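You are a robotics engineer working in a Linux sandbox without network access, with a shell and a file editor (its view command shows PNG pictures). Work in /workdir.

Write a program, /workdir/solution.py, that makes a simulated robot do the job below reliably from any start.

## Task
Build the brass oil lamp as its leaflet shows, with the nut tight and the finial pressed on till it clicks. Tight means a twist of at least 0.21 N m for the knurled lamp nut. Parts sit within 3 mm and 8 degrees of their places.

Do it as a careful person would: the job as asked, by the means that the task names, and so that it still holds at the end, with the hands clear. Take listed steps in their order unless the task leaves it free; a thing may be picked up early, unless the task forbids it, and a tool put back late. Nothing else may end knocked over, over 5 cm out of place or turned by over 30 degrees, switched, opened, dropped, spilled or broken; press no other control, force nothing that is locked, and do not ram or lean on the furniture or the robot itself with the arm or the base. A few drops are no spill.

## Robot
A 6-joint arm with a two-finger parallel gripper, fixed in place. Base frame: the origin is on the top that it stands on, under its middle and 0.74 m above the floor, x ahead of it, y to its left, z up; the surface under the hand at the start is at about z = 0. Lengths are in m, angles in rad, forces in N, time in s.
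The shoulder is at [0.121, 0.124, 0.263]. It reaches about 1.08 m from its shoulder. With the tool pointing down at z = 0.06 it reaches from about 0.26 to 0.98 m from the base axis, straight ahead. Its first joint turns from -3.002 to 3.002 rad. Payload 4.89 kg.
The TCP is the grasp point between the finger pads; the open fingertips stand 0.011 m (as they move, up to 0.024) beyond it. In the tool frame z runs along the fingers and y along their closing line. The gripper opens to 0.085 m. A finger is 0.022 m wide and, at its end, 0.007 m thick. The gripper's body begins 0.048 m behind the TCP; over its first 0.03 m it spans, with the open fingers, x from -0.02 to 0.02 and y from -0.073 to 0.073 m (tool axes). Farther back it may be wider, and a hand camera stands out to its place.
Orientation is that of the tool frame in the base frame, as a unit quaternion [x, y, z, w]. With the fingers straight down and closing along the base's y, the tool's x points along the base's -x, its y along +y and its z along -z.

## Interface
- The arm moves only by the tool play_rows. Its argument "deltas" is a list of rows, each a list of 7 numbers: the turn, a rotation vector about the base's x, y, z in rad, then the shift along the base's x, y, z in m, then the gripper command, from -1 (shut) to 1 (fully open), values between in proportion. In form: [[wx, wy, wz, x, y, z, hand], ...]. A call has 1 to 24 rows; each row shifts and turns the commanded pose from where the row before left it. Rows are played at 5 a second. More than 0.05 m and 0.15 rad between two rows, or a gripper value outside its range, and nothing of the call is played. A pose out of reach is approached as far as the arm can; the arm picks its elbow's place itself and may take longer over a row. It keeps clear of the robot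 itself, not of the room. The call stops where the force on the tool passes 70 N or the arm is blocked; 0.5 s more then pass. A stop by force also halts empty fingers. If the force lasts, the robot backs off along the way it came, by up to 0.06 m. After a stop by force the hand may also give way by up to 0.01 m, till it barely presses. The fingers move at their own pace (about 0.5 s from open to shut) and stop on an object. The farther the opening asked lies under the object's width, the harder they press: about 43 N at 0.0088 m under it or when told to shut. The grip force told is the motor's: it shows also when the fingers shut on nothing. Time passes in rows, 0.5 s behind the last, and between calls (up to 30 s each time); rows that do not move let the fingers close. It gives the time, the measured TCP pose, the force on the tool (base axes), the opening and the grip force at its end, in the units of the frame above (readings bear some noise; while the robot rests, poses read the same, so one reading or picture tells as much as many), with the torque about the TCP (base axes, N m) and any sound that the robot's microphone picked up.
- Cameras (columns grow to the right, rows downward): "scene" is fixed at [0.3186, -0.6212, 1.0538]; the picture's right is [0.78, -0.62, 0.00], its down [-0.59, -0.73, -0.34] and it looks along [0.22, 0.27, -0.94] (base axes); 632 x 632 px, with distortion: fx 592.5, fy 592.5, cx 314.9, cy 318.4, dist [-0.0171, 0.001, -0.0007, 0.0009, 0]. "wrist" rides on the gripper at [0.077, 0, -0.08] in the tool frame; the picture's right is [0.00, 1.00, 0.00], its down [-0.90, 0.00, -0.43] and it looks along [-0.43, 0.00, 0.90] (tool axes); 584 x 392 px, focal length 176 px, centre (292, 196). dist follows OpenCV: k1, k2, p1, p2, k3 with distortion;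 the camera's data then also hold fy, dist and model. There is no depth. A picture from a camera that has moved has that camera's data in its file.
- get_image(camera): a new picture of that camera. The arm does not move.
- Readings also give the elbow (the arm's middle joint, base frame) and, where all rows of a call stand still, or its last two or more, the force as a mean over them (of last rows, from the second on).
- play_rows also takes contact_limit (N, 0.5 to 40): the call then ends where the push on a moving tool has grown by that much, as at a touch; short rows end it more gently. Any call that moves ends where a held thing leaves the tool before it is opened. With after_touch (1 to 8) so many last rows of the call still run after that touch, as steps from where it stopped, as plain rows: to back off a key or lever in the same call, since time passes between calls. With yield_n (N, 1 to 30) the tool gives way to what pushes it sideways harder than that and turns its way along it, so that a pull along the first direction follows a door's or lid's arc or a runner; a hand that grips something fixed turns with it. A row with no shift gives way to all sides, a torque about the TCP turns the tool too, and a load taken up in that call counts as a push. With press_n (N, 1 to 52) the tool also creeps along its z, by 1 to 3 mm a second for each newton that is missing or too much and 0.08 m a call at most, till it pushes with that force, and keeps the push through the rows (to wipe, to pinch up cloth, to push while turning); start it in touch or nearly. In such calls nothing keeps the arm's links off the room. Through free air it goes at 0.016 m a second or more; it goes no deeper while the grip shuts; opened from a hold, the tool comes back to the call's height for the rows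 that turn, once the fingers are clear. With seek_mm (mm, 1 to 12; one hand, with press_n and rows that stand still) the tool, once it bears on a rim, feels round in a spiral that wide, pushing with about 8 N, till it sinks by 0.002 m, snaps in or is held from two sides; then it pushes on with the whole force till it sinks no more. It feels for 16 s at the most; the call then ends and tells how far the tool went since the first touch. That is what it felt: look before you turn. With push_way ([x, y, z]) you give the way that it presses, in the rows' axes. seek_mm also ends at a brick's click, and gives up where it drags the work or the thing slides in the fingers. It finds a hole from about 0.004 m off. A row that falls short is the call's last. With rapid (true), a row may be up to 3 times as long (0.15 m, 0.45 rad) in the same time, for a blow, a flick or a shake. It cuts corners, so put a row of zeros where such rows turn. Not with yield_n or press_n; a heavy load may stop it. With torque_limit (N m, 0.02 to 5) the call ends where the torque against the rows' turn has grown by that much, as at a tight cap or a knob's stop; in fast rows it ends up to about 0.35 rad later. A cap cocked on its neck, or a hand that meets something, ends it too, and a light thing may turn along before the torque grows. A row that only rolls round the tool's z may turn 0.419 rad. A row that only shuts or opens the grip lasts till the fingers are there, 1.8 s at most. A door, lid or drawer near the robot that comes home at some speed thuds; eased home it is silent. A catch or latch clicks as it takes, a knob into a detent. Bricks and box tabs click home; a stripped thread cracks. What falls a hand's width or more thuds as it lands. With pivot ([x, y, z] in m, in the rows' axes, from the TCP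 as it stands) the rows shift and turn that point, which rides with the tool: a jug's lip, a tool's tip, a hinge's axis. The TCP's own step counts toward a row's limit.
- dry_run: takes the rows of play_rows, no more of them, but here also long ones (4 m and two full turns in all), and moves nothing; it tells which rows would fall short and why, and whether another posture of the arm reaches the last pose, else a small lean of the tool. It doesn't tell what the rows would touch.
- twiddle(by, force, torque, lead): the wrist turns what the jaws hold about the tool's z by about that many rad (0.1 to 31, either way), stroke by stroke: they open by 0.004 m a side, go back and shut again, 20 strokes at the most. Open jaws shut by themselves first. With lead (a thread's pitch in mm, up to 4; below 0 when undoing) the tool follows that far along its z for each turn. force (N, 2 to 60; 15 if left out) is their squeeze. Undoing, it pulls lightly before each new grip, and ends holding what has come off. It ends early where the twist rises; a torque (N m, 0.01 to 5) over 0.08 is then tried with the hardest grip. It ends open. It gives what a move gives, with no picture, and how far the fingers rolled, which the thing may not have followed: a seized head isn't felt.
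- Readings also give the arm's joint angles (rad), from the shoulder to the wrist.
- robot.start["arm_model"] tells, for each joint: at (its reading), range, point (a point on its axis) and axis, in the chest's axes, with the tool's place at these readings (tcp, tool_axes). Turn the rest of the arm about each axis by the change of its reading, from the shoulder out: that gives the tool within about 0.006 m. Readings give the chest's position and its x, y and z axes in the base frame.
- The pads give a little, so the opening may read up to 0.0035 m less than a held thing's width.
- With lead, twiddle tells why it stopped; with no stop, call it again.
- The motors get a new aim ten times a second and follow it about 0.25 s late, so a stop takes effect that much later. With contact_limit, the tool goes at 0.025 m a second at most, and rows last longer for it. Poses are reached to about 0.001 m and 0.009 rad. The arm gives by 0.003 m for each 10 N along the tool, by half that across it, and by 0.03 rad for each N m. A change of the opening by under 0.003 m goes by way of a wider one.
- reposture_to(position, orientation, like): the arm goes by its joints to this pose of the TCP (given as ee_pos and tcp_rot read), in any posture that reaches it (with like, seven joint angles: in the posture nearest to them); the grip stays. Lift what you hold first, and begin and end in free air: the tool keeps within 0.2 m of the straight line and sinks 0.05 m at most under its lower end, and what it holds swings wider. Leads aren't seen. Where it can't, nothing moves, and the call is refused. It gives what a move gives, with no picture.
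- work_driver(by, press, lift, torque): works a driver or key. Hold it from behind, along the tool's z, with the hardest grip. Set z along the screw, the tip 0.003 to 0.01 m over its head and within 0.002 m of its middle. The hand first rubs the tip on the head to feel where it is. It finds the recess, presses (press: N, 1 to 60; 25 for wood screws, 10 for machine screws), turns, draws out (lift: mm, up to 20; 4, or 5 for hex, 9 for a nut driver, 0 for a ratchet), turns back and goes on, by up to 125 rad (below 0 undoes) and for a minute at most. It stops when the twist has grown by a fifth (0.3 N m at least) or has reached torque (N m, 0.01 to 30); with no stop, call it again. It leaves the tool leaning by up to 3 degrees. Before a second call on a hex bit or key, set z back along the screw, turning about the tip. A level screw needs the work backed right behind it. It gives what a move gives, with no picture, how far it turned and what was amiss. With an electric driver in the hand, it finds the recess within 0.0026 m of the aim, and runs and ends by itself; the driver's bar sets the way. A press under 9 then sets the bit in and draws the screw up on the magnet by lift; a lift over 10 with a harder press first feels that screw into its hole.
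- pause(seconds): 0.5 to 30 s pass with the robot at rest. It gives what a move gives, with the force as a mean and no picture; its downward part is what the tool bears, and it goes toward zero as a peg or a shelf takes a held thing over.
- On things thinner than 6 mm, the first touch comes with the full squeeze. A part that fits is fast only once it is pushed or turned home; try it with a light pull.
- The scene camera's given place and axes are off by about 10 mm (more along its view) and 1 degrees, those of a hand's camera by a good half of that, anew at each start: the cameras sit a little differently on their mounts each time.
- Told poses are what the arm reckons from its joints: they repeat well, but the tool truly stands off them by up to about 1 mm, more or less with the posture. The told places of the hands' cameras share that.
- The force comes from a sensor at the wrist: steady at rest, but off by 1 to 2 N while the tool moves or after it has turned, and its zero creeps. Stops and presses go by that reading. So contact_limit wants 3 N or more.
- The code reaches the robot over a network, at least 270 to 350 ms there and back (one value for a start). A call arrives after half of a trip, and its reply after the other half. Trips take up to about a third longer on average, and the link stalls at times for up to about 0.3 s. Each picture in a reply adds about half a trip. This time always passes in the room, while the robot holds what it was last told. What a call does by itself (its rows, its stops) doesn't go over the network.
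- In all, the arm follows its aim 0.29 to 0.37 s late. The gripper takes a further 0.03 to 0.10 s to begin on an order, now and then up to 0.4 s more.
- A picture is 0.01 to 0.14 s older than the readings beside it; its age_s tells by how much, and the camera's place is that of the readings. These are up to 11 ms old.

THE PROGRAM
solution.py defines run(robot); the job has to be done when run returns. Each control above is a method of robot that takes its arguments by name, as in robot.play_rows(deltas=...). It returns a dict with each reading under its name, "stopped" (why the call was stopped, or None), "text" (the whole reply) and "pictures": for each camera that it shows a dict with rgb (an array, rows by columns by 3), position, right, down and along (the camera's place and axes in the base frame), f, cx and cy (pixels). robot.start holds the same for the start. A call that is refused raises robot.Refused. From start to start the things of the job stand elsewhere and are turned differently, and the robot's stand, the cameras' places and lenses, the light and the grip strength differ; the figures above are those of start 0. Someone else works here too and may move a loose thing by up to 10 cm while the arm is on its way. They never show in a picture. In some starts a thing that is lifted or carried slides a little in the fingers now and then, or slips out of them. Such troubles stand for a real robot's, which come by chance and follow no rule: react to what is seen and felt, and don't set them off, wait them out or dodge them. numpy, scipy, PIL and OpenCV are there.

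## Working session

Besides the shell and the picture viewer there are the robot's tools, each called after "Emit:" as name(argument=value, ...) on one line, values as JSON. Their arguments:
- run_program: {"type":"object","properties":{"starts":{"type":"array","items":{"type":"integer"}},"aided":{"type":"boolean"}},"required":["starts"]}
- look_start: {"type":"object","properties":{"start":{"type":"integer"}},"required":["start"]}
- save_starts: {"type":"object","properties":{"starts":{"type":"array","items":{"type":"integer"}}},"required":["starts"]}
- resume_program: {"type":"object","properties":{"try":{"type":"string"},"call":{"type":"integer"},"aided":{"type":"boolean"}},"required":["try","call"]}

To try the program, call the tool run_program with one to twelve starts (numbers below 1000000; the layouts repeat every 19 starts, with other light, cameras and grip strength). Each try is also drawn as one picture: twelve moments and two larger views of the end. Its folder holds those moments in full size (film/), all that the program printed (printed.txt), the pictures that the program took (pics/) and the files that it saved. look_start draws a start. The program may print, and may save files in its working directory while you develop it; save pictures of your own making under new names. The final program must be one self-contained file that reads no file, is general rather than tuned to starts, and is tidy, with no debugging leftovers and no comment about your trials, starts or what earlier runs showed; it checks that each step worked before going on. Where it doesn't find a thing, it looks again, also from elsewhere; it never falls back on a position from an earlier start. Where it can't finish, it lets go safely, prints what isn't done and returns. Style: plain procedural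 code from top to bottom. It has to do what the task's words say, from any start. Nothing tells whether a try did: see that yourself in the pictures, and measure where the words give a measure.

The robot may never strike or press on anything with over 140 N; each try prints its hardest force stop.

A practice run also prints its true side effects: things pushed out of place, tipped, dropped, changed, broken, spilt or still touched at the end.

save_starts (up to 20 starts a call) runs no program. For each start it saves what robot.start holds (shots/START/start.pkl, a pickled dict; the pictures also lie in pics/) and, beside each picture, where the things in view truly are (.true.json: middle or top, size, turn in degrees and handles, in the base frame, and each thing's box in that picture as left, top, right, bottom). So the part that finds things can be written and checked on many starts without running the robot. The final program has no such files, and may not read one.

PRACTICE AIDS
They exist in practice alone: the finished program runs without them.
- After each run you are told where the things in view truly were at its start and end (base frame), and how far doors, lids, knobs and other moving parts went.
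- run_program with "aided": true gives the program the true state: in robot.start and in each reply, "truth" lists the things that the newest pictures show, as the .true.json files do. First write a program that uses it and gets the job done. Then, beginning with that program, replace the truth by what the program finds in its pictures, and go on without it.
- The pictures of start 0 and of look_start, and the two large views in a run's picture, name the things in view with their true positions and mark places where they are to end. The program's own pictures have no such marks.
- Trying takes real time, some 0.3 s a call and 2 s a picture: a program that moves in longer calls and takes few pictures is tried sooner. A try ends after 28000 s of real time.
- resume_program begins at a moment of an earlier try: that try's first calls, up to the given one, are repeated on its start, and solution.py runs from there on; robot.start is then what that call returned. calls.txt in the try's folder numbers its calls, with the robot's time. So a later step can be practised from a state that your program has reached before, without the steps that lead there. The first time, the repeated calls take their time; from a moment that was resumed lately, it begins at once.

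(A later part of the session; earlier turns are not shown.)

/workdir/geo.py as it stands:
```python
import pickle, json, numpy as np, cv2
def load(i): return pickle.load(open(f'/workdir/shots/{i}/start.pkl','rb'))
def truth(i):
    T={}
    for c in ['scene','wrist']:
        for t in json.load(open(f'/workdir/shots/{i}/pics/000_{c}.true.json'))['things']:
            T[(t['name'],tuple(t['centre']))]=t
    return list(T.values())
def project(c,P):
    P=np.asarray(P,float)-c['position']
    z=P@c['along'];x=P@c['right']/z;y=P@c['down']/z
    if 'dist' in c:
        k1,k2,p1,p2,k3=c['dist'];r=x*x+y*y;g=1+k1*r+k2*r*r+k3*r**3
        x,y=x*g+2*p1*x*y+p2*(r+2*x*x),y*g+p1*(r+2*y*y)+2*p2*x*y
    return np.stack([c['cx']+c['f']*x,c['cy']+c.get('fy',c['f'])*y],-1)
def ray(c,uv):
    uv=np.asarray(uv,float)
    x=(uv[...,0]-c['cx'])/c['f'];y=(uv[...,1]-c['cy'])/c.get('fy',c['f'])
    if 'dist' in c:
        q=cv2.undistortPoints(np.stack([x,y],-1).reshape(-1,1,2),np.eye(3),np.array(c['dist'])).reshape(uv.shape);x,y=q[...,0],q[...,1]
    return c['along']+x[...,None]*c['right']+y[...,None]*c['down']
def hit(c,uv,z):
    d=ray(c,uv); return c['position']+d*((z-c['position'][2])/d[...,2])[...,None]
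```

Emit:
run_program(starts=[1,2,3,6,9,11,12,13,14,16], aided=true)

```text
start 1: the program crashed; ended at 2 s after 2 calls; force stops 0; side effects: none; picture: runs/007_start1/film.png
truly, at the start (base frame, m): lamp foot middle [0.622, -0.291, 0.1], turned -143.0 degrees; wide brass collar middle [0.462, -0.421, 0.007], turned 57.0 degrees; large baluster middle [0.668, -0.606, 0.016], turned 79.0 degrees; large lamp tier middle [0.329, -0.156, 0.008], turned 17.0 degrees; oil cup middle [0.633, -0.471, 0.014], turned -169.0 degrees; oil cup middle [0.793, -0.207, 0.014], turned 153.0 degrees; oil cup middle [0.808, -0.344, 0.014], turned -72.0 degrees; oil cup middle [0.688, -0.191, 0.014], turned -23.0 degrees; oil cup middle [0.798, -0.487, 0.014], turned 107.0 degrees; oil cup middle [0.838, -0.424, 0.014], turned 118.0 degrees; red enamel bead middle [0.647, -0.142, 0.009], turned -63.0 degrees; small baluster middle [0.986, -0.504, 0.012], turned 100.0 degrees; small lamp tier middle [0.517, -0.052, 0.008], turned 161.0 degrees; oil cup middle [0.543, -0.465, 0.014], turned 114.0 degrees; oil cup middle [0.973, -0.355, 0.014], turned -124.0 degrees; oil cup middle [0.774, -0.271, 0.014], turned -144.0 degrees
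truly, at the end (base frame, m): lamp foot middle [0.622, -0.291, 0.1], turned -143.0 degrees; wide brass collar middle [0.462, -0.421, 0.007], turned 57.0 degrees; large baluster middle [0.668, -0.606, 0.016], turned 79.0 degrees; large lamp tier middle [0.329, -0.156, 0.008], turned 17.0 degrees; oil cup middle [0.633, -0.471, 0.014], turned -169.0 degrees; oil cup middle [0.793, -0.207, 0.014], turned 153.0 degrees; oil cup middle [0.808, -0.344, 0.014], turned -72.0 degrees; oil cup middle [0.688, -0.191, 0.014], turned -23.0 degrees; oil cup middle [0.798, -0.487, 0.014], turned 107.0 degrees; oil cup middle [0.838, -0.424, 0.014], turned 118.0 degrees; red enamel bead middle [0.647, -0.142, 0.009], turned -63.0 degrees; small baluster middle [0.986, -0.504, 0.012], turned 100.0 degrees; small lamp tier middle [0.517, -0.052, 0.008], turned 161.0 degrees; oil cup middle [0.543, -0.465, 0.014], turned 114.0 degrees; oil cup middle [0.973, -0.355, 0.014], turned -124.0 degrees; oil cup middle [0.774, -0.271, 0.014], turned -144.0 degrees
Traceback (most recent call last):
  File "solution.py", line 104, in run
    at(0.5,az,0.40,0,0,'h0')
    ~~^^^^^^^^^^^^^^^^^^^^^^
  File "solution.py", line 103, in at
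    swing(np.array([.06+r*np.cos(a),r*np.sin(a),z]),a+np.pi+turn,lean); snap(name)
    ~~~~~^^^^^^^^^^^^^^^^^^^^^^^^^^^^^^^^^^^^^^^^^^^^^^^^^^^^^^^^^^^^^
  File "solution.py", line 95, in swing
    r=play(rows[k:k+24])
  File "solution.py", line 15, in play
    r=S['robot'].play_rows(deltas=[[float(a) for a in x] for x in rows],**kw); S['r']=r; S['g']=rows[-1][6]; return r
Refused: row 1 steps farther than a row can; nothing moved

start 2: the program crashed; ended at 2 s after 2 calls; force stops 0; side effects: none; picture: runs/007_start2/film.png
truly, at the start (base frame, m): lamp foot middle [0.571, -0.419, 0.1], turned 118.0 degrees; wide brass collar middle [0.443, -0.218, 0.007], turned 117.0 degrees; large baluster middle [0.838, -0.259, 0.016], turned 8.0 degrees; large lamp tier middle [0.387, -0.079, 0.008], turned -56.0 degrees; oil cup middle [0.696, -0.481, 0.014], turned 12.0 degrees; oil cup middle [0.81, -0.641, 0.014], turned -3.0 degrees; oil cup middle [0.784, -0.353, 0.014], turned 128.0 degrees; oil cup middle [0.888, -0.347, 0.014], turned -80.0 degrees; oil cup middle [0.522, -0.161, 0.014], turned 167.0 degrees; oil cup middle [0.986, -0.278, 0.014], turned 47.0 degrees; red enamel bead middle [0.613, -0.196, 0.009], turned -17.0 degrees; small baluster middle [0.878, -0.447, 0.012], turned 176.0 degrees; small lamp tier middle [0.516, 0.093, 0.008], turned -84.0 degrees; oil cup middle [0.498, -0.325, 0.014], turned 169.0 degrees; oil cup middle [0.756, -0.442, 0.014], turned -54.0 degrees; oil cup middle [0.647, -0.577, 0.014], turned 12.0 degrees
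truly, at the end (base frame, m): lamp foot middle [0.571, -0.419, 0.1], turned 118.0 degrees; wide brass collar middle [0.443, -0.218, 0.007], turned 117.0 degrees; large baluster middle [0.838, -0.259, 0.016], turned 8.0 degrees; large lamp tier middle [0.387, -0.079, 0.008], turned -56.0 degrees; oil cup middle [0.696, -0.481, 0.014], turned 12.0 degrees; oil cup middle [0.81, -0.641, 0.014], turned -3.0 degrees; oil cup middle [0.784, -0.353, 0.014], turned 128.0 degrees; oil cup middle [0.888, -0.347, 0.014], turned -80.0 degrees; oil cup middle [0.522, -0.161, 0.014], turned 167.0 degrees; oil cup middle [0.986, -0.278, 0.014], turned 47.0 degrees; red enamel bead middle [0.613, -0.196, 0.009], turned -17.0 degrees; small baluster middle [0.878, -0.447, 0.012], turned 176.0 degrees; small lamp tier middle [0.516, 0.093, 0.008], turned -84.0 degrees; oil cup middle [0.498, -0.325, 0.014], turned 169.0 degrees; oil cup middle [0.756, -0.442, 0.014], turned -54.0 degrees; oil cup middle [0.647, -0.577, 0.014], turned 12.0 degrees
Traceback (most recent call last):
  File "solution.py", line 104, in run
    at(0.5,az,0.40,0,0,'h0')
    ~~^^^^^^^^^^^^^^^^^^^^^^
  File "solution.py", line 103, in at
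    swing(np.array([.06+r*np.cos(a),r*np.sin(a),z]),a+np.pi+turn,lean); snap(name)
    ~~~~~^^^^^^^^^^^^^^^^^^^^^^^^^^^^^^^^^^^^^^^^^^^^^^^^^^^^^^^^^^^^^
  File "solution.py", line 95, in swing
    r=play(rows[k:k+24])
  File "solution.py", line 15, in play
    r=S['robot'].play_rows(deltas=[[float(a) for a in x] for x in rows],**kw); S['r']=r; S['g']=rows[-1][6]; return r
Refused: row 1 steps farther than a row can; nothing moved

start 3: the program crashed; ended at 2 s after 2 calls; force stops 0; side effects: none; picture: runs/007_start3/film.png
truly, at the start (base frame, m): lamp foot middle [0.252, -0.52, 0.1], turned -90.0 degrees; wide brass collar middle [0.072, -0.649, 0.007], turned 85.0 degrees; large baluster middle [0.242, -0.726, 0.016], turned 91.0 degrees; large lamp tier middle [0.225, -0.25, 0.008], turned 9.0 degrees; oil cup middle [0.111, -0.418, 0.014], turned 29.0 degrees; oil cup middle [0.403, -0.679, 0.014], turned 44.0 degrees; oil cup middle [0.323, -0.944, 0.014], turned -150.0 degrees; oil cup middle [0.102, -0.778, 0.014], turned 37.0 degrees; oil cup middle [0.207, -0.648, 0.014], turned 95.0 degrees; oil cup middle [0.085, -0.862, 0.014], turned 71.0 degrees; red enamel bead middle [0.095, -0.34, 0.009], turned -89.0 degrees; small baluster middle [0.353, -0.533, 0.012], turned -14.0 degrees; small lamp tier middle [0.46, -0.205, 0.008], turned 122.0 degrees; oil cup middle [0.315, -0.771, 0.014], turned 170.0 degrees; oil cup middle [0.37, -0.84, 0.014], turned -152.0 degrees; oil cup middle [0.361, -0.609, 0.014], turned -111.0 degrees
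truly, at the end (base frame, m): lamp foot middle [0.252, -0.52, 0.1], turned -90.0 degrees; wide brass collar middle [0.072, -0.649, 0.007], turned 85.0 degrees; large baluster middle [0.242, -0.726, 0.016], turned 91.0 degrees; large lamp tier middle [0.225, -0.25, 0.008], turned 9.0 degrees; oil cup middle [0.111, -0.418, 0.014], turned 29.0 degrees; oil cup middle [0.403, -0.679, 0.014], turned 44.0 degrees; oil cup middle [0.323, -0.944, 0.014], turned -150.0 degrees; oil cup middle [0.102, -0.778, 0.014], turned 37.0 degrees; oil cup middle [0.207, -0.648, 0.014], turned 95.0 degrees; oil cup middle [0.085, -0.862, 0.014], turned 71.0 degrees; red enamel bead middle [0.095, -0.34, 0.009], turned -89.0 degrees; small baluster middle [0.353, -0.533, 0.012], turned -14.0 degrees; small lamp tier middle [0.46, -0.205, 0.008], turned 122.0 degrees; oil cup middle [0.315, -0.771, 0.014], turned 170.0 degrees; oil cup middle [0.37, -0.84, 0.014], turned -152.0 degrees; oil cup middle [0.361, -0.609, 0.014], turned -111.0 degrees
Traceback (most recent call last):
  File "solution.py", line 104, in run
    at(0.5,az,0.40,0,0,'h0')
    ~~^^^^^^^^^^^^^^^^^^^^^^
  File "solution.py", line 103, in at
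    swing(np.array([.06+r*np.cos(a),r*np.sin(a),z]),a+np.pi+turn,lean); snap(name)
    ~~~~~^^^^^^^^^^^^^^^^^^^^^^^^^^^^^^^^^^^^^^^^^^^^^^^^^^^^^^^^^^^^^
  File "solution.py", line 95, in swing
    r=play(rows[k:k+24])
  File "solution.py", line 15, in play
    r=S['robot'].play_rows(deltas=[[float(a) for a in x] for x in rows],**kw); S['r']=r; S['g']=rows[-1][6]; return r
Refused: row 1 steps farther than a row can; nothing moved

start 6: the program crashed; ended at 2 s after 2 calls; force stops 0; side effects: none; picture: runs/007_start6/film.png
truly, at the start (base frame, m): lamp foot middle [0.567, -0.357, 0.1], turned 92.0 degrees; wide brass collar middle [0.434, -0.267, 0.007], turned 100.0 degrees; large baluster middle [0.606, -0.605, 0.016], turned -128.0 degrees; large lamp tier middle [0.318, -0.157, 0.008], turned -51.0 degrees; oil cup middle [0.752, -0.292, 0.014], turned 157.0 degrees; oil cup middle [0.57, -0.542, 0.014], turned -49.0 degrees; oil cup middle [0.865, -0.303, 0.014], turned 8.0 degrees; oil cup middle [1.045, -0.306, 0.014], turned 94.0 degrees; oil cup middle [0.899, -0.51, 0.014], turned 178.0 degrees; oil cup middle [0.775, -0.47, 0.014], turned -37.0 degrees; red enamel bead middle [0.374, 0.037, 0.009], turned 112.0 degrees; small baluster middle [0.82, -0.343, 0.012], turned 44.0 degrees; small lamp tier middle [0.556, 0.129, 0.008], turned -164.0 degrees; oil cup middle [0.627, -0.205, 0.014], turned 68.0 degrees; oil cup middle [0.716, -0.52, 0.014], turned -8.0 degrees; oil cup middle [1.003, -0.238, 0.014], turned -107.0 degrees
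truly, at the end (base frame, m): lamp foot middle [0.567, -0.357, 0.1], turned 92.0 degrees; wide brass collar middle [0.434, -0.267, 0.007], turned 100.0 degrees; large baluster middle [0.606, -0.605, 0.016], turned -128.0 degrees; large lamp tier middle [0.318, -0.157, 0.008], turned -51.0 degrees; oil cup middle [0.752, -0.292, 0.014], turned 157.0 degrees; oil cup middle [0.57, -0.542, 0.014], turned -49.0 degrees; oil cup middle [0.865, -0.303, 0.014], turned 8.0 degrees; oil cup middle [1.045, -0.306, 0.014], turned 94.0 degrees; oil cup middle [0.899, -0.51, 0.014], turned 178.0 degrees; oil cup middle [0.775, -0.47, 0.014], turned -37.0 degrees; red enamel bead middle [0.374, 0.037, 0.009], turned 112.0 degrees; small baluster middle [0.82, -0.343, 0.012], turned 44.0 degrees; small lamp tier middle [0.556, 0.129, 0.008], turned -164.0 degrees; oil cup middle [0.627, -0.205, 0.014], turned 68.0 degrees; oil cup middle [0.716, -0.52, 0.014], turned -8.0 degrees; oil cup middle [1.003, -0.238, 0.014], turned -107.0 degrees
Traceback (most recent call last):
  File "solution.py", line 104, in run
    at(0.5,az,0.40,0,0,'h0')
    ~~^^^^^^^^^^^^^^^^^^^^^^
  File "solution.py", line 103, in at
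    swing(np.array([.06+r*np.cos(a),r*np.sin(a),z]),a+np.pi+turn,lean); snap(name)
    ~~~~~^^^^^^^^^^^^^^^^^^^^^^^^^^^^^^^^^^^^^^^^^^^^^^^^^^^^^^^^^^^^^
  File "solution.py", line 95, in swing
    r=play(rows[k:k+24])
  File "solution.py", line 15, in play
    r=S['robot'].play_rows(deltas=[[float(a) for a in x] for x in rows],**kw); S['r']=r; S['g']=rows[-1][6]; return r
Refused: row 1 steps farther than a row can; nothing moved

start 9: the program crashed; ended at 2 s after 2 calls; force stops 0; side effects: none; picture: runs/007_start9/film.png
truly, at the start (base frame, m): lamp foot middle [0.255, -0.52, 0.1], turned -89.0 degrees; wide brass collar middle [0.084, -0.38, 0.007], turned 108.0 degrees; large baluster middle [0.206, -0.75, 0.016], turned 82.0 degrees; large lamp tier middle [0.2, -0.245, 0.008], turned 94.0 degrees; oil cup middle [0.184, -0.629, 0.014], turned 70.0 degrees; oil cup middle [0.21, -0.95, 0.014], turned 18.0 degrees; oil cup middle [0.296, -0.715, 0.014], turned -84.0 degrees; oil cup middle [0.306, -0.622, 0.014], turned -147.0 degrees; oil cup middle [0.411, -0.822, 0.014], turned 124.0 degrees; oil cup middle [-0.005, -0.576, 0.014], turned -120.0 degrees; red enamel bead middle [0.117, -0.543, 0.009], turned -113.0 degrees; small baluster middle [0.442, -0.892, 0.012], turned 2.0 degrees; small lamp tier middle [0.502, -0.204, 0.008], turned -13.0 degrees; oil cup middle [0.383, -0.412, 0.014], turned -43.0 degrees; oil cup middle [0.248, -0.845, 0.014], turned 106.0 degrees; oil cup middle [0.369, -0.68, 0.014], turned -175.0 degrees
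truly, at the end (base frame, m): lamp foot middle [0.255, -0.52, 0.1], turned -89.0 degrees; wide brass collar middle [0.084, -0.38, 0.007], turned 108.0 degrees; large baluster middle [0.206, -0.75, 0.016], turned 82.0 degrees; large lamp tier middle [0.2, -0.245, 0.008], turned 94.0 degrees; oil cup middle [0.184, -0.629, 0.014], turned 70.0 degrees; oil cup middle [0.21, -0.95, 0.014], turned 18.0 degrees; oil cup middle [0.296, -0.715, 0.014], turned -84.0 degrees; oil cup middle [0.306, -0.622, 0.014], turned -147.0 degrees; oil cup middle [0.411, -0.822, 0.014], turned 124.0 degrees; oil cup middle [-0.005, -0.576, 0.014], turned -120.0 degrees; red enamel bead middle [0.117, -0.543, 0.009], turned -113.0 degrees; small baluster middle [0.442, -0.892, 0.012], turned 2.0 degrees; small lamp tier middle [0.502, -0.204, 0.008], turned -13.0 degrees; oil cup middle [0.383, -0.412, 0.014], turned -43.0 degrees; oil cup middle [0.248, -0.845, 0.014], turned 106.0 degrees; oil cup middle [0.369, -0.68, 0.014], turned -175.0 degrees
Traceback (most recent call last):
  File "solution.py", line 104, in run
    at(0.5,az,0.40,0,0,'h0')
    ~~^^^^^^^^^^^^^^^^^^^^^^
  File "solution.py", line 103, in at
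    swing(np.array([.06+r*np.cos(a),r*np.sin(a),z]),a+np.pi+turn,lean); snap(name)
    ~~~~~^^^^^^^^^^^^^^^^^^^^^^^^^^^^^^^^^^^^^^^^^^^^^^^^^^^^^^^^^^^^^
  File "solution.py", line 95, in swing
    r=play(rows[k:k+24])
  File "solution.py", line 15, in play
    r=S['robot'].play_rows(deltas=[[float(a) for a in x] for x in rows],**kw); S['r']=r; S['g']=rows[-1][6]; return r
Refused: row 1 steps farther than a row can; nothing moved

start 11: the program crashed; ended at 2 s after 2 calls; force stops 0; side effects: none; picture: runs/007_start11/film.png
truly, at the start (base frame, m): lamp foot middle [0.329, 0.409, 0.1], turned 86.0 degrees; wide brass collar middle [0.146, 0.462, 0.007], turned -137.0 degrees; large baluster middle [0.268, 0.562, 0.016], turned -14.0 degrees; large lamp tier middle [0.199, 0.264, 0.008], turned 42.0 degrees; oil cup middle [0.459, 0.917, 0.014], turned -114.0 degrees; oil cup middle [0.139, 0.541, 0.014], turned -150.0 degrees; oil cup middle [0.41, 0.699, 0.014], turned 13.0 degrees; oil cup middle [0.323, 0.805, 0.014], turned -112.0 degrees; oil cup middle [0.348, 0.935, 0.014], turned 88.0 degrees; oil cup middle [0.155, 0.969, 0.014], turned 175.0 degrees; red enamel bead middle [-0.059, 0.473, 0.009], turned 10.0 degrees; small baluster middle [0.215, 0.85, 0.012], turned -177.0 degrees; small lamp tier middle [0.021, 0.36, 0.008], turned 84.0 degrees; oil cup middle [0.521, 0.51, 0.014], turned -155.0 degrees; oil cup middle [0.202, 0.618, 0.014], turned -136.0 degrees; oil cup middle [0.27, 0.749, 0.014], turned 168.0 degrees
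truly, at the end (base frame, m): lamp foot middle [0.329, 0.409, 0.1], turned 86.0 degrees; wide brass collar middle [0.146, 0.462, 0.007], turned -137.0 degrees; large baluster middle [0.268, 0.562, 0.016], turned -14.0 degrees; large lamp tier middle [0.199, 0.264, 0.008], turned 42.0 degrees; oil cup middle [0.459, 0.917, 0.014], turned -114.0 degrees; oil cup middle [0.139, 0.541, 0.014], turned -150.0 degrees; oil cup middle [0.41, 0.699, 0.014], turned 13.0 degrees; oil cup middle [0.323, 0.805, 0.014], turned -112.0 degrees; oil cup middle [0.348, 0.935, 0.014], turned 88.0 degrees; oil cup middle [0.155, 0.969, 0.014], turned 175.0 degrees; red enamel bead middle [-0.059, 0.473, 0.009], turned 10.0 degrees; small baluster middle [0.215, 0.85, 0.012], turned -177.0 degrees; small lamp tier middle [0.021, 0.36, 0.008], turned 84.0 degrees; oil cup middle [0.521, 0.51, 0.014], turned -155.0 degrees; oil cup middle [0.202, 0.618, 0.014], turned -136.0 degrees; oil cup middle [0.27, 0.749, 0.014], turned 168.0 degrees
Traceback (most recent call last):
  File "solution.py", line 104, in run
    at(0.5,az,0.40,0,0,'h0')
    ~~^^^^^^^^^^^^^^^^^^^^^^
  File "solution.py", line 103, in at
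    swing(np.array([.06+r*np.cos(a),r*np.sin(a),z]),a+np.pi+turn,lean); snap(name)
    ~~~~~^^^^^^^^^^^^^^^^^^^^^^^^^^^^^^^^^^^^^^^^^^^^^^^^^^^^^^^^^^^^^
  File "solution.py", line 95, in swing
    r=play(rows[k:k+24])
  File "solution.py", line 15, in play
    r=S['robot'].play_rows(deltas=[[float(a) for a in x] for x in rows],**kw); S['r']=r; S['g']=rows[-1][6]; return r
Refused: row 1 steps farther than a row can; nothing moved

start 12: the program crashed; ended at 2 s after 2 calls; force stops 0; side effects: none; picture: runs/007_start12/film.png
truly, at the start (base frame, m): lamp foot middle [0.129, -0.616, 0.1], turned 34.0 degrees; wide brass collar middle [0.103, -0.461, 0.007], turned -166.0 degrees; large baluster middle [0.21, -0.741, 0.016], turned -106.0 degrees; large lamp tier middle [0.241, -0.267, 0.008], turned 95.0 degrees; oil cup middle [0.339, -0.503, 0.014], turned 84.0 degrees; oil cup middle [0.266, -0.475, 0.014], turned -161.0 degrees; oil cup middle [0.318, -0.876, 0.014], turned -95.0 degrees; oil cup middle [0.244, -0.949, 0.014], turned 109.0 degrees; oil cup middle [0.157, -0.887, 0.014], turned -149.0 degrees; oil cup middle [0.414, -0.959, 0.014], turned 65.0 degrees; red enamel bead middle [0.402, -0.664, 0.009], turned 77.0 degrees; small baluster middle [0.254, -0.644, 0.012], turned 99.0 degrees; small lamp tier middle [0.5, -0.217, 0.008], turned 94.0 degrees; oil cup middle [0.338, -0.753, 0.014], turned 147.0 degrees; oil cup middle [0.497, -0.906, 0.014], turned 24.0 degrees; oil cup middle [0.103, -0.743, 0.014], turned 147.0 degrees
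truly, at the end (base frame, m): lamp foot middle [0.129, -0.616, 0.1], turned 34.0 degrees; wide brass collar middle [0.103, -0.461, 0.007], turned -166.0 degrees; large baluster middle [0.21, -0.741, 0.016], turned -106.0 degrees; large lamp tier middle [0.241, -0.267, 0.008], turned 95.0 degrees; oil cup middle [0.339, -0.503, 0.014], turned 84.0 degrees; oil cup middle [0.266, -0.475, 0.014], turned -161.0 degrees; oil cup middle [0.318, -0.876, 0.014], turned -95.0 degrees; oil cup middle [0.244, -0.949, 0.014], turned 109.0 degrees; oil cup middle [0.157, -0.887, 0.014], turned -149.0 degrees; oil cup middle [0.414, -0.959, 0.014], turned 65.0 degrees; red enamel bead middle [0.402, -0.664, 0.009], turned 77.0 degrees; small baluster middle [0.254, -0.644, 0.012], turned 99.0 degrees; small lamp tier middle [0.5, -0.217, 0.008], turned 94.0 degrees; oil cup middle [0.338, -0.753, 0.014], turned 147.0 degrees; oil cup middle [0.497, -0.906, 0.014], turned 24.0 degrees; oil cup middle [0.103, -0.743, 0.014], turned 147.0 degrees
Traceback (most recent call last):
  File "solution.py", line 104, in run
    at(0.5,az,0.40,0,0,'h0')
    ~~^^^^^^^^^^^^^^^^^^^^^^
  File "solution.py", line 103, in at
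    swing(np.array([.06+r*np.cos(a),r*np.sin(a),z]),a+np.pi+turn,lean); snap(name)
    ~~~~~^^^^^^^^^^^^^^^^^^^^^^^^^^^^^^^^^^^^^^^^^^^^^^^^^^^^^^^^^^^^^
  File "solution.py", line 95, in swing
    r=play(rows[k:k+24])
  File "solution.py", line 15, in play
    r=S['robot'].play_rows(deltas=[[float(a) for a in x] for x in rows],**kw); S['r']=r; S['g']=rows[-1][6]; return r
Refused: row 1 steps farther than a row can; nothing moved

start 13: the program crashed; ended at 2 s after 2 calls; force stops 0; side effects: none; picture: runs/007_start13/film.png
truly, at the start (base frame, m): lamp foot middle [0.672, -0.281, 0.1], turned 145.0 degrees; wide brass collar middle [0.689, -0.138, 0.007], turned 45.0 degrees; large baluster middle [0.969, -0.387, 0.016], turned -100.0 degrees; large lamp tier middle [0.454, -0.13, 0.008], turned 128.0 degrees; oil cup middle [0.825, -0.255, 0.014], turned 37.0 degrees; oil cup middle [0.481, -0.46, 0.014], turned 90.0 degrees; oil cup middle [0.713, -0.412, 0.014], turned 133.0 degrees; oil cup middle [0.542, -0.516, 0.014], turned -18.0 degrees; oil cup middle [0.897, -0.333, 0.014], turned 144.0 degrees; oil cup middle [0.983, -0.285, 0.014], turned 59.0 degrees; red enamel bead middle [0.409, -0.282, 0.009], turned 50.0 degrees; small baluster middle [0.808, -0.326, 0.012], turned 56.0 degrees; small lamp tier middle [0.5, 0.085, 0.008], turned -100.0 degrees; oil cup middle [0.681, -0.571, 0.014], turned 55.0 degrees; oil cup middle [0.64, -0.42, 0.014], turned -11.0 degrees; oil cup middle [0.864, -0.396, 0.014], turned -129.0 degrees
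truly, at the end (base frame, m): lamp foot middle [0.672, -0.281, 0.1], turned 145.0 degrees; wide brass collar middle [0.689, -0.138, 0.007], turned 45.0 degrees; large baluster middle [0.969, -0.387, 0.016], turned -100.0 degrees; large lamp tier middle [0.454, -0.13, 0.008], turned 128.0 degrees; oil cup middle [0.825, -0.255, 0.014], turned 37.0 degrees; oil cup middle [0.481, -0.46, 0.014], turned 90.0 degrees; oil cup middle [0.713, -0.412, 0.014], turned 133.0 degrees; oil cup middle [0.542, -0.516, 0.014], turned -18.0 degrees; oil cup middle [0.897, -0.333, 0.014], turned 144.0 degrees; oil cup middle [0.983, -0.285, 0.014], turned 59.0 degrees; red enamel bead middle [0.409, -0.282, 0.009], turned 50.0 degrees; small baluster middle [0.808, -0.326, 0.012], turned 56.0 degrees; small lamp tier middle [0.5, 0.085, 0.008], turned -100.0 degrees; oil cup middle [0.681, -0.571, 0.014], turned 55.0 degrees; oil cup middle [0.64, -0.42, 0.014], turned -11.0 degrees; oil cup middle [0.864, -0.396, 0.014], turned -129.0 degrees
Traceback (most recent call last):
  File "solution.py", line 104, in run
    at(0.5,az,0.40,0,0,'h0')
    ~~^^^^^^^^^^^^^^^^^^^^^^
  File "solution.py", line 103, in at
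    swing(np.array([.06+r*np.cos(a),r*np.sin(a),z]),a+np.pi+turn,lean); snap(name)
    ~~~~~^^^^^^^^^^^^^^^^^^^^^^^^^^^^^^^^^^^^^^^^^^^^^^^^^^^^^^^^^^^^^
  File "solution.py", line 95, in swing
    r=play(rows[k:k+24])
  File "solution.py", line 15, in play
    r=S['robot'].play_rows(deltas=[[float(a) for a in x] for x in rows],**kw); S['r']=r; S['g']=rows[-1][6]; return r
Refused: row 1 steps farther than a row can; nothing moved

start 14: the program crashed; ended at 2 s after 2 calls; force stops 0; side effects: none; picture: runs/007_start14/film.png
truly, at the start (base frame, m): lamp foot middle [0.587, -0.308, 0.1], turned 34.0 degrees; wide brass collar middle [0.635, -0.175, 0.007], turned 21.0 degrees; large baluster middle [0.867, -0.279, 0.016], turned 62.0 degrees; large lamp tier middle [0.345, -0.111, 0.008], turned -79.0 degrees; oil cup middle [0.964, -0.445, 0.014], turned 99.0 degrees; oil cup middle [0.737, -0.285, 0.014], turned 142.0 degrees; oil cup middle [0.42, -0.345, 0.014], turned 29.0 degrees; oil cup middle [0.825, -0.564, 0.014], turned -158.0 degrees; oil cup middle [0.541, -0.421, 0.014], turned 19.0 degrees; oil cup middle [0.676, -0.42, 0.014], turned 129.0 degrees; red enamel bead middle [0.473, -0.185, 0.009], turned 174.0 degrees; small baluster middle [0.769, -0.43, 0.012], turned -64.0 degrees; small lamp tier middle [0.491, 0.049, 0.008], turned -39.0 degrees; oil cup middle [0.759, -0.18, 0.014], turned 127.0 degrees; oil cup middle [0.901, -0.34, 0.014], turned -106.0 degrees; oil cup middle [0.978, -0.259, 0.014], turned -51.0 degrees
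truly, at the end (base frame, m): lamp foot middle [0.587, -0.308, 0.1], turned 34.0 degrees; wide brass collar middle [0.635, -0.175, 0.007], turned 21.0 degrees; large baluster middle [0.867, -0.279, 0.016], turned 62.0 degrees; large lamp tier middle [0.345, -0.111, 0.008], turned -79.0 degrees; oil cup middle [0.964, -0.445, 0.014], turned 99.0 degrees; oil cup middle [0.737, -0.285, 0.014], turned 142.0 degrees; oil cup middle [0.42, -0.345, 0.014], turned 29.0 degrees; oil cup middle [0.825, -0.564, 0.014], turned -158.0 degrees; oil cup middle [0.541, -0.421, 0.014], turned 19.0 degrees; oil cup middle [0.676, -0.42, 0.014], turned 129.0 degrees; red enamel bead middle [0.473, -0.185, 0.009], turned 174.0 degrees; small baluster middle [0.769, -0.43, 0.012], turned -64.0 degrees; small lamp tier middle [0.491, 0.049, 0.008], turned -39.0 degrees; oil cup middle [0.759, -0.18, 0.014], turned 127.0 degrees; oil cup middle [0.901, -0.34, 0.014], turned -106.0 degrees; oil cup middle [0.978, -0.259, 0.014], turned -51.0 degrees
Traceback (most recent call last):
  File "solution.py", line 104, in run
    at(0.5,az,0.40,0,0,'h0')
    ~~^^^^^^^^^^^^^^^^^^^^^^
  File "solution.py", line 103, in at
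    swing(np.array([.06+r*np.cos(a),r*np.sin(a),z]),a+np.pi+turn,lean); snap(name)
    ~~~~~^^^^^^^^^^^^^^^^^^^^^^^^^^^^^^^^^^^^^^^^^^^^^^^^^^^^^^^^^^^^^
  File "solution.py", line 95, in swing
    r=play(rows[k:k+24])
  File "solution.py", line 15, in play
    r=S['robot'].play_rows(deltas=[[float(a) for a in x] for x in rows],**kw); S['r']=r; S['g']=rows[-1][6]; return r
Refused: row 1 steps farther than a row can; nothing moved

start 16: the program crashed; ended at 2 s after 2 calls; force stops 0; side effects: none; picture: runs/007_start16/film.png
truly, at the start (base frame, m): lamp foot middle [0.721, -0.344, 0.1], turned 151.0 degrees; wide brass collar middle [0.84, -0.261, 0.007], turned 101.0 degrees; large baluster middle [0.866, -0.407, 0.016], turned 65.0 degrees; large lamp tier middle [0.375, -0.135, 0.008], turned -49.0 degrees; oil cup middle [1.044, -0.375, 0.014], turned -97.0 degrees; oil cup middle [0.856, -0.51, 0.014], turned -97.0 degrees; oil cup middle [0.916, -0.319, 0.014], turned 59.0 degrees; oil cup middle [0.969, -0.462, 0.014], turned -132.0 degrees; oil cup middle [0.651, -0.456, 0.014], turned 133.0 degrees; oil cup middle [0.58, -0.534, 0.014], turned 146.0 degrees; red enamel bead middle [0.54, -0.206, 0.009], turned -22.0 degrees; small baluster middle [0.798, -0.475, 0.012], turned -176.0 degrees; small lamp tier middle [0.517, 0.019, 0.008], turned 157.0 degrees; oil cup middle [0.54, -0.424, 0.014], turned -55.0 degrees; oil cup middle [0.582, -0.613, 0.014], turned -35.0 degrees; oil cup middle [0.797, -0.577, 0.014], turned -52.0 degrees
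truly, at the end (base frame, m): lamp foot middle [0.721, -0.344, 0.1], turned 151.0 degrees; wide brass collar middle [0.84, -0.261, 0.007], turned 101.0 degrees; large baluster middle [0.866, -0.407, 0.016], turned 65.0 degrees; large lamp tier middle [0.375, -0.135, 0.008], turned -49.0 degrees; oil cup middle [1.044, -0.375, 0.014], turned -97.0 degrees; oil cup middle [0.856, -0.51, 0.014], turned -97.0 degrees; oil cup middle [0.916, -0.319, 0.014], turned 59.0 degrees; oil cup middle [0.969, -0.462, 0.014], turned -132.0 degrees; oil cup middle [0.651, -0.456, 0.014], turned 133.0 degrees; oil cup middle [0.58, -0.534, 0.014], turned 146.0 degrees; red enamel bead middle [0.54, -0.206, 0.009], turned -22.0 degrees; small baluster middle [0.798, -0.475, 0.012], turned -176.0 degrees; small lamp tier middle [0.517, 0.019, 0.008], turned 157.0 degrees; oil cup middle [0.54, -0.424, 0.014], turned -55.0 degrees; oil cup middle [0.582, -0.613, 0.014], turned -35.0 degrees; oil cup middle [0.797, -0.577, 0.014], turned -52.0 degrees
Traceback (most recent call last):
  File "solution.py", line 104, in run
    at(0.5,az,0.40,0,0,'h0')
    ~~^^^^^^^^^^^^^^^^^^^^^^
  File "solution.py", line 103, in at
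    swing(np.array([.06+r*np.cos(a),r*np.sin(a),z]),a+np.pi+turn,lean); snap(name)
    ~~~~~^^^^^^^^^^^^^^^^^^^^^^^^^^^^^^^^^^^^^^^^^^^^^^^^^^^^^^^^^^^^^
  File "solution.py", line 95, in swing
    r=play(rows[k:k+24])
  File "solution.py", line 15, in play
    r=S['robot'].play_rows(deltas=[[float(a) for a in x] for x in rows],**kw); S['r']=r; S['g']=rows[-1][6]; return r
Refused: row 1 steps farther than a row can; nothing moved
```

```bash
cd /workdir
sed -i 's/    return np.arctan2(-R\[0,1\],R\[1,1\]).*/    return np.arctan2(R[0,1],-R[1,1]), np.arctan2(-R[2,0],-R[2,2])/' exp6.py; cat lib0.py kin.py exp6.py > solution.py
cat > mock.py <<'E'
import numpy as np,sys,runpy,os
from geo import load,truth
from scipy.spatial.transform import Rotation as Rot
class Mock:
    def __init__(s,i):
        s.start=load(i);s.start['truth']=truth(i);s.p=np.array(s.start['ee_pos']);s.R=Rot.from_quat(s.start['tcp_rot'])
    def play_rows(s,deltas,**k):
        for d in deltas:
            assert np.linalg.norm(d[:3])<=.15 and np.linalg.norm(d[3:6])<=.05,d
            s.p=s.p+d[3:6];s.R=Rot.from_rotvec(d[:3])*s.R
        return dict(s.start,ee_pos=list(s.p),tcp_rot=list(s.R.as_quat()))
    def get_image(s,camera): return s.start
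os.chdir('/tmp')
for i in range(19): runpy.run_path('/workdir/solution.py')['run'](Mock(i))
print('ok')
E
python3 mock.py
```

```text
ok
```

Emit:
run_program(starts=[1,6,9,11,13], aided=true)

```text
start 1: the program ran to its end; ended at 33 s after 18 calls; force stops 0; side effects: none; picture: runs/008_start1/film.png
truly, at the start (base frame, m): lamp foot middle [0.622, -0.291, 0.1], turned -143.0 degrees; wide brass collar middle [0.462, -0.421, 0.007], turned 57.0 degrees; large baluster middle [0.668, -0.606, 0.016], turned 79.0 degrees; large lamp tier middle [0.329, -0.156, 0.008], turned 17.0 degrees; oil cup middle [0.633, -0.471, 0.014], turned -169.0 degrees; oil cup middle [0.793, -0.207, 0.014], turned 153.0 degrees; oil cup middle [0.808, -0.344, 0.014], turned -72.0 degrees; oil cup middle [0.688, -0.191, 0.014], turned -23.0 degrees; oil cup middle [0.798, -0.487, 0.014], turned 107.0 degrees; oil cup middle [0.838, -0.424, 0.014], turned 118.0 degrees; red enamel bead middle [0.647, -0.142, 0.009], turned -63.0 degrees; small baluster middle [0.986, -0.504, 0.012], turned 100.0 degrees; small lamp tier middle [0.517, -0.052, 0.008], turned 161.0 degrees; oil cup middle [0.543, -0.465, 0.014], turned 114.0 degrees; oil cup middle [0.973, -0.355, 0.014], turned -124.0 degrees; oil cup middle [0.774, -0.271, 0.014], turned -144.0 degrees
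truly, at the end (base frame, m): lamp foot middle [0.622, -0.291, 0.1], turned -143.0 degrees; wide brass collar middle [0.462, -0.421, 0.007], turned 57.0 degrees; large baluster middle [0.668, -0.606, 0.016], turned 79.0 degrees; large lamp tier middle [0.329, -0.156, 0.008], turned 17.0 degrees; oil cup middle [0.633, -0.471, 0.014], turned -169.0 degrees; oil cup middle [0.793, -0.207, 0.014], turned 153.0 degrees; oil cup middle [0.808, -0.344, 0.014], turned -72.0 degrees; oil cup middle [0.688, -0.191, 0.014], turned -23.0 degrees; oil cup middle [0.798, -0.487, 0.014], turned 107.0 degrees; oil cup middle [0.838, -0.424, 0.014], turned 118.0 degrees; red enamel bead middle [0.647, -0.142, 0.009], turned -63.0 degrees; small baluster middle [0.986, -0.504, 0.012], turned 100.0 degrees; small lamp tier middle [0.517, -0.052, 0.008], turned 161.0 degrees; oil cup middle [0.543, -0.465, 0.014], turned 114.0 degrees; oil cup middle [0.973, -0.355, 0.014], turned -124.0 degrees; oil cup middle [0.774, -0.271, 0.014], turned -144.0 degrees

start 6: the program ran to its end; ended at 33 s after 18 calls; force stops 0; side effects: none; picture: runs/008_start6/film.png
truly, at the start (base frame, m): lamp foot middle [0.567, -0.357, 0.1], turned 92.0 degrees; wide brass collar middle [0.434, -0.267, 0.007], turned 100.0 degrees; large baluster middle [0.606, -0.605, 0.016], turned -128.0 degrees; large lamp tier middle [0.318, -0.157, 0.008], turned -51.0 degrees; oil cup middle [0.752, -0.292, 0.014], turned 157.0 degrees; oil cup middle [0.57, -0.542, 0.014], turned -49.0 degrees; oil cup middle [0.865, -0.303, 0.014], turned 8.0 degrees; oil cup middle [1.045, -0.306, 0.014], turned 94.0 degrees; oil cup middle [0.899, -0.51, 0.014], turned 178.0 degrees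; oil cup middle [0.775, -0.47, 0.014], turned -37.0 degrees; red enamel bead middle [0.374, 0.037, 0.009], turned 112.0 degrees; small baluster middle [0.82, -0.343, 0.012], turned 44.0 degrees; small lamp tier middle [0.556, 0.129, 0.008], turned -164.0 degrees; oil cup middle [0.627, -0.205, 0.014], turned 68.0 degrees; oil cup middle [0.716, -0.52, 0.014], turned -8.0 degrees; oil cup middle [1.003, -0.238, 0.014], turned -107.0 degrees
truly, at the end (base frame, m): lamp foot middle [0.567, -0.357, 0.1], turned 92.0 degrees; wide brass collar middle [0.434, -0.267, 0.007], turned 100.0 degrees; large baluster middle [0.606, -0.605, 0.016], turned -128.0 degrees; large lamp tier middle [0.318, -0.157, 0.008], turned -51.0 degrees; oil cup middle [0.752, -0.292, 0.014], turned 157.0 degrees; oil cup middle [0.57, -0.542, 0.014], turned -49.0 degrees; oil cup middle [0.865, -0.303, 0.014], turned 8.0 degrees; oil cup middle [1.045, -0.306, 0.014], turned 94.0 degrees; oil cup middle [0.899, -0.51, 0.014], turned 178.0 degrees; oil cup middle [0.775, -0.47, 0.014], turned -37.0 degrees; red enamel bead middle [0.374, 0.037, 0.009], turned 112.0 degrees; small baluster middle [0.82, -0.343, 0.012], turned 44.0 degrees; small lamp tier middle [0.556, 0.129, 0.008], turned -164.0 degrees; oil cup middle [0.627, -0.205, 0.014], turned 68.0 degrees; oil cup middle [0.716, -0.52, 0.014], turned -8.0 degrees; oil cup middle [1.003, -0.238, 0.014], turned -107.0 degrees

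start 9: the program ran to its end; ended at 33 s after 18 calls; force stops 0; side effects: none; picture: runs/008_start9/film.png
truly, at the start (base frame, m): lamp foot middle [0.255, -0.52, 0.1], turned -89.0 degrees; wide brass collar middle [0.084, -0.38, 0.007], turned 108.0 degrees; large baluster middle [0.206, -0.75, 0.016], turned 82.0 degrees; large lamp tier middle [0.2, -0.245, 0.008], turned 94.0 degrees; oil cup middle [0.184, -0.629, 0.014], turned 70.0 degrees; oil cup middle [0.21, -0.95, 0.014], turned 18.0 degrees; oil cup middle [0.296, -0.715, 0.014], turned -84.0 degrees; oil cup middle [0.306, -0.622, 0.014], turned -147.0 degrees; oil cup middle [0.411, -0.822, 0.014], turned 124.0 degrees; oil cup middle [-0.005, -0.576, 0.014], turned -120.0 degrees; red enamel bead middle [0.117, -0.543, 0.009], turned -113.0 degrees; small baluster middle [0.442, -0.892, 0.012], turned 2.0 degrees; small lamp tier middle [0.502, -0.204, 0.008], turned -13.0 degrees; oil cup middle [0.383, -0.412, 0.014], turned -43.0 degrees; oil cup middle [0.248, -0.845, 0.014], turned 106.0 degrees; oil cup middle [0.369, -0.68, 0.014], turned -175.0 degrees
truly, at the end (base frame, m): lamp foot middle [0.255, -0.52, 0.1], turned -89.0 degrees; wide brass collar middle [0.084, -0.38, 0.007], turned 108.0 degrees; large baluster middle [0.206, -0.75, 0.016], turned 82.0 degrees; large lamp tier middle [0.2, -0.245, 0.008], turned 94.0 degrees; oil cup middle [0.184, -0.629, 0.014], turned 70.0 degrees; oil cup middle [0.21, -0.95, 0.014], turned 18.0 degrees; oil cup middle [0.296, -0.715, 0.014], turned -84.0 degrees; oil cup middle [0.306, -0.622, 0.014], turned -147.0 degrees; oil cup middle [0.411, -0.822, 0.014], turned 124.0 degrees; red enamel bead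 middle [0.117, -0.543, 0.009], turned -113.0 degrees; small baluster middle [0.442, -0.892, 0.012], turned 2.0 degrees; small lamp tier middle [0.502, -0.204, 0.008], turned -13.0 degrees; oil cup middle [0.383, -0.412, 0.014], turned -43.0 degrees; oil cup middle [0.248, -0.845, 0.014], turned 106.0 degrees; oil cup middle [0.369, -0.68, 0.014], turned -175.0 degrees; oil cup middle [0.391, -0.759, 0.014], turned -84.0 degrees

start 11: the program ran to its end; ended at 33 s after 18 calls; force stops 0; side effects: none; picture: runs/008_start11/film.png
truly, at the start (base frame, m): lamp foot middle [0.329, 0.409, 0.1], turned 86.0 degrees; wide brass collar middle [0.146, 0.462, 0.007], turned -137.0 degrees; large baluster middle [0.268, 0.562, 0.016], turned -14.0 degrees; large lamp tier middle [0.199, 0.264, 0.008], turned 42.0 degrees; oil cup middle [0.459, 0.917, 0.014], turned -114.0 degrees; oil cup middle [0.139, 0.541, 0.014], turned -150.0 degrees; oil cup middle [0.41, 0.699, 0.014], turned 13.0 degrees; oil cup middle [0.323, 0.805, 0.014], turned -112.0 degrees; oil cup middle [0.348, 0.935, 0.014], turned 88.0 degrees; oil cup middle [0.155, 0.969, 0.014], turned 175.0 degrees; red enamel bead middle [-0.059, 0.473, 0.009], turned 10.0 degrees; small baluster middle [0.215, 0.85, 0.012], turned -177.0 degrees; small lamp tier middle [0.021, 0.36, 0.008], turned 84.0 degrees; oil cup middle [0.521, 0.51, 0.014], turned -155.0 degrees; oil cup middle [0.202, 0.618, 0.014], turned -136.0 degrees; oil cup middle [0.27, 0.749, 0.014], turned 168.0 degrees
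truly, at the end (base frame, m): lamp foot middle [0.329, 0.409, 0.1], turned 86.0 degrees; wide brass collar middle [0.146, 0.462, 0.007], turned -137.0 degrees; large baluster middle [0.268, 0.562, 0.016], turned -14.0 degrees; large lamp tier middle [0.199, 0.264, 0.008], turned 42.0 degrees; oil cup middle [0.459, 0.917, 0.014], turned -114.0 degrees; oil cup middle [0.139, 0.541, 0.014], turned -150.0 degrees; oil cup middle [0.41, 0.699, 0.014], turned 13.0 degrees; oil cup middle [0.323, 0.805, 0.014], turned -112.0 degrees; oil cup middle [0.348, 0.935, 0.014], turned 88.0 degrees; oil cup middle [0.155, 0.969, 0.014], turned 175.0 degrees; red enamel bead middle [-0.059, 0.473, 0.009], turned 10.0 degrees; small baluster middle [0.215, 0.85, 0.012], turned -177.0 degrees; small lamp tier middle [0.021, 0.36, 0.008], turned 84.0 degrees; oil cup middle [0.521, 0.51, 0.014], turned -155.0 degrees; oil cup middle [0.202, 0.618, 0.014], turned -136.0 degrees; oil cup middle [0.27, 0.749, 0.014], turned 168.0 degrees

start 13: the program ran to its end; ended at 32 s after 18 calls; force stops 0; side effects: none; picture: runs/008_start13/film.png
truly, at the start (base frame, m): lamp foot middle [0.672, -0.281, 0.1], turned 145.0 degrees; wide brass collar middle [0.689, -0.138, 0.007], turned 45.0 degrees; large baluster middle [0.969, -0.387, 0.016], turned -100.0 degrees; large lamp tier middle [0.454, -0.13, 0.008], turned 128.0 degrees; oil cup middle [0.825, -0.255, 0.014], turned 37.0 degrees; oil cup middle [0.481, -0.46, 0.014], turned 90.0 degrees; oil cup middle [0.713, -0.412, 0.014], turned 133.0 degrees; oil cup middle [0.542, -0.516, 0.014], turned -18.0 degrees; oil cup middle [0.897, -0.333, 0.014], turned 144.0 degrees; oil cup middle [0.983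, -0.285, 0.014], turned 59.0 degrees; red enamel bead middle [0.409, -0.282, 0.009], turned 50.0 degrees; small baluster middle [0.808, -0.326, 0.012], turned 56.0 degrees; small lamp tier middle [0.5, 0.085, 0.008], turned -100.0 degrees; oil cup middle [0.681, -0.571, 0.014], turned 55.0 degrees; oil cup middle [0.64, -0.42, 0.014], turned -11.0 degrees; oil cup middle [0.864, -0.396, 0.014], turned -129.0 degrees
truly, at the end (base frame, m): lamp foot middle [0.672, -0.281, 0.1], turned 145.0 degrees; wide brass collar middle [0.689, -0.138, 0.007], turned 45.0 degrees; large baluster middle [0.969, -0.387, 0.016], turned -100.0 degrees; large lamp tier middle [0.454, -0.13, 0.008], turned 128.0 degrees; oil cup middle [0.825, -0.255, 0.014], turned 37.0 degrees; oil cup middle [0.481, -0.46, 0.014], turned 90.0 degrees; oil cup middle [0.713, -0.412, 0.014], turned 133.0 degrees; oil cup middle [0.542, -0.516, 0.014], turned -18.0 degrees; oil cup middle [0.897, -0.333, 0.014], turned 144.0 degrees; oil cup middle [0.983, -0.285, 0.014], turned 59.0 degrees; red enamel bead middle [0.409, -0.282, 0.009], turned 50.0 degrees; small baluster middle [0.808, -0.326, 0.012], turned 56.0 degrees; small lamp tier middle [0.5, 0.085, 0.008], turned -100.0 degrees; oil cup middle [0.681, -0.571, 0.014], turned 55.0 degrees; oil cup middle [0.64, -0.42, 0.014], turned -11.0 degrees; oil cup middle [0.864, -0.396, 0.014], turned -129.0 degrees
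```

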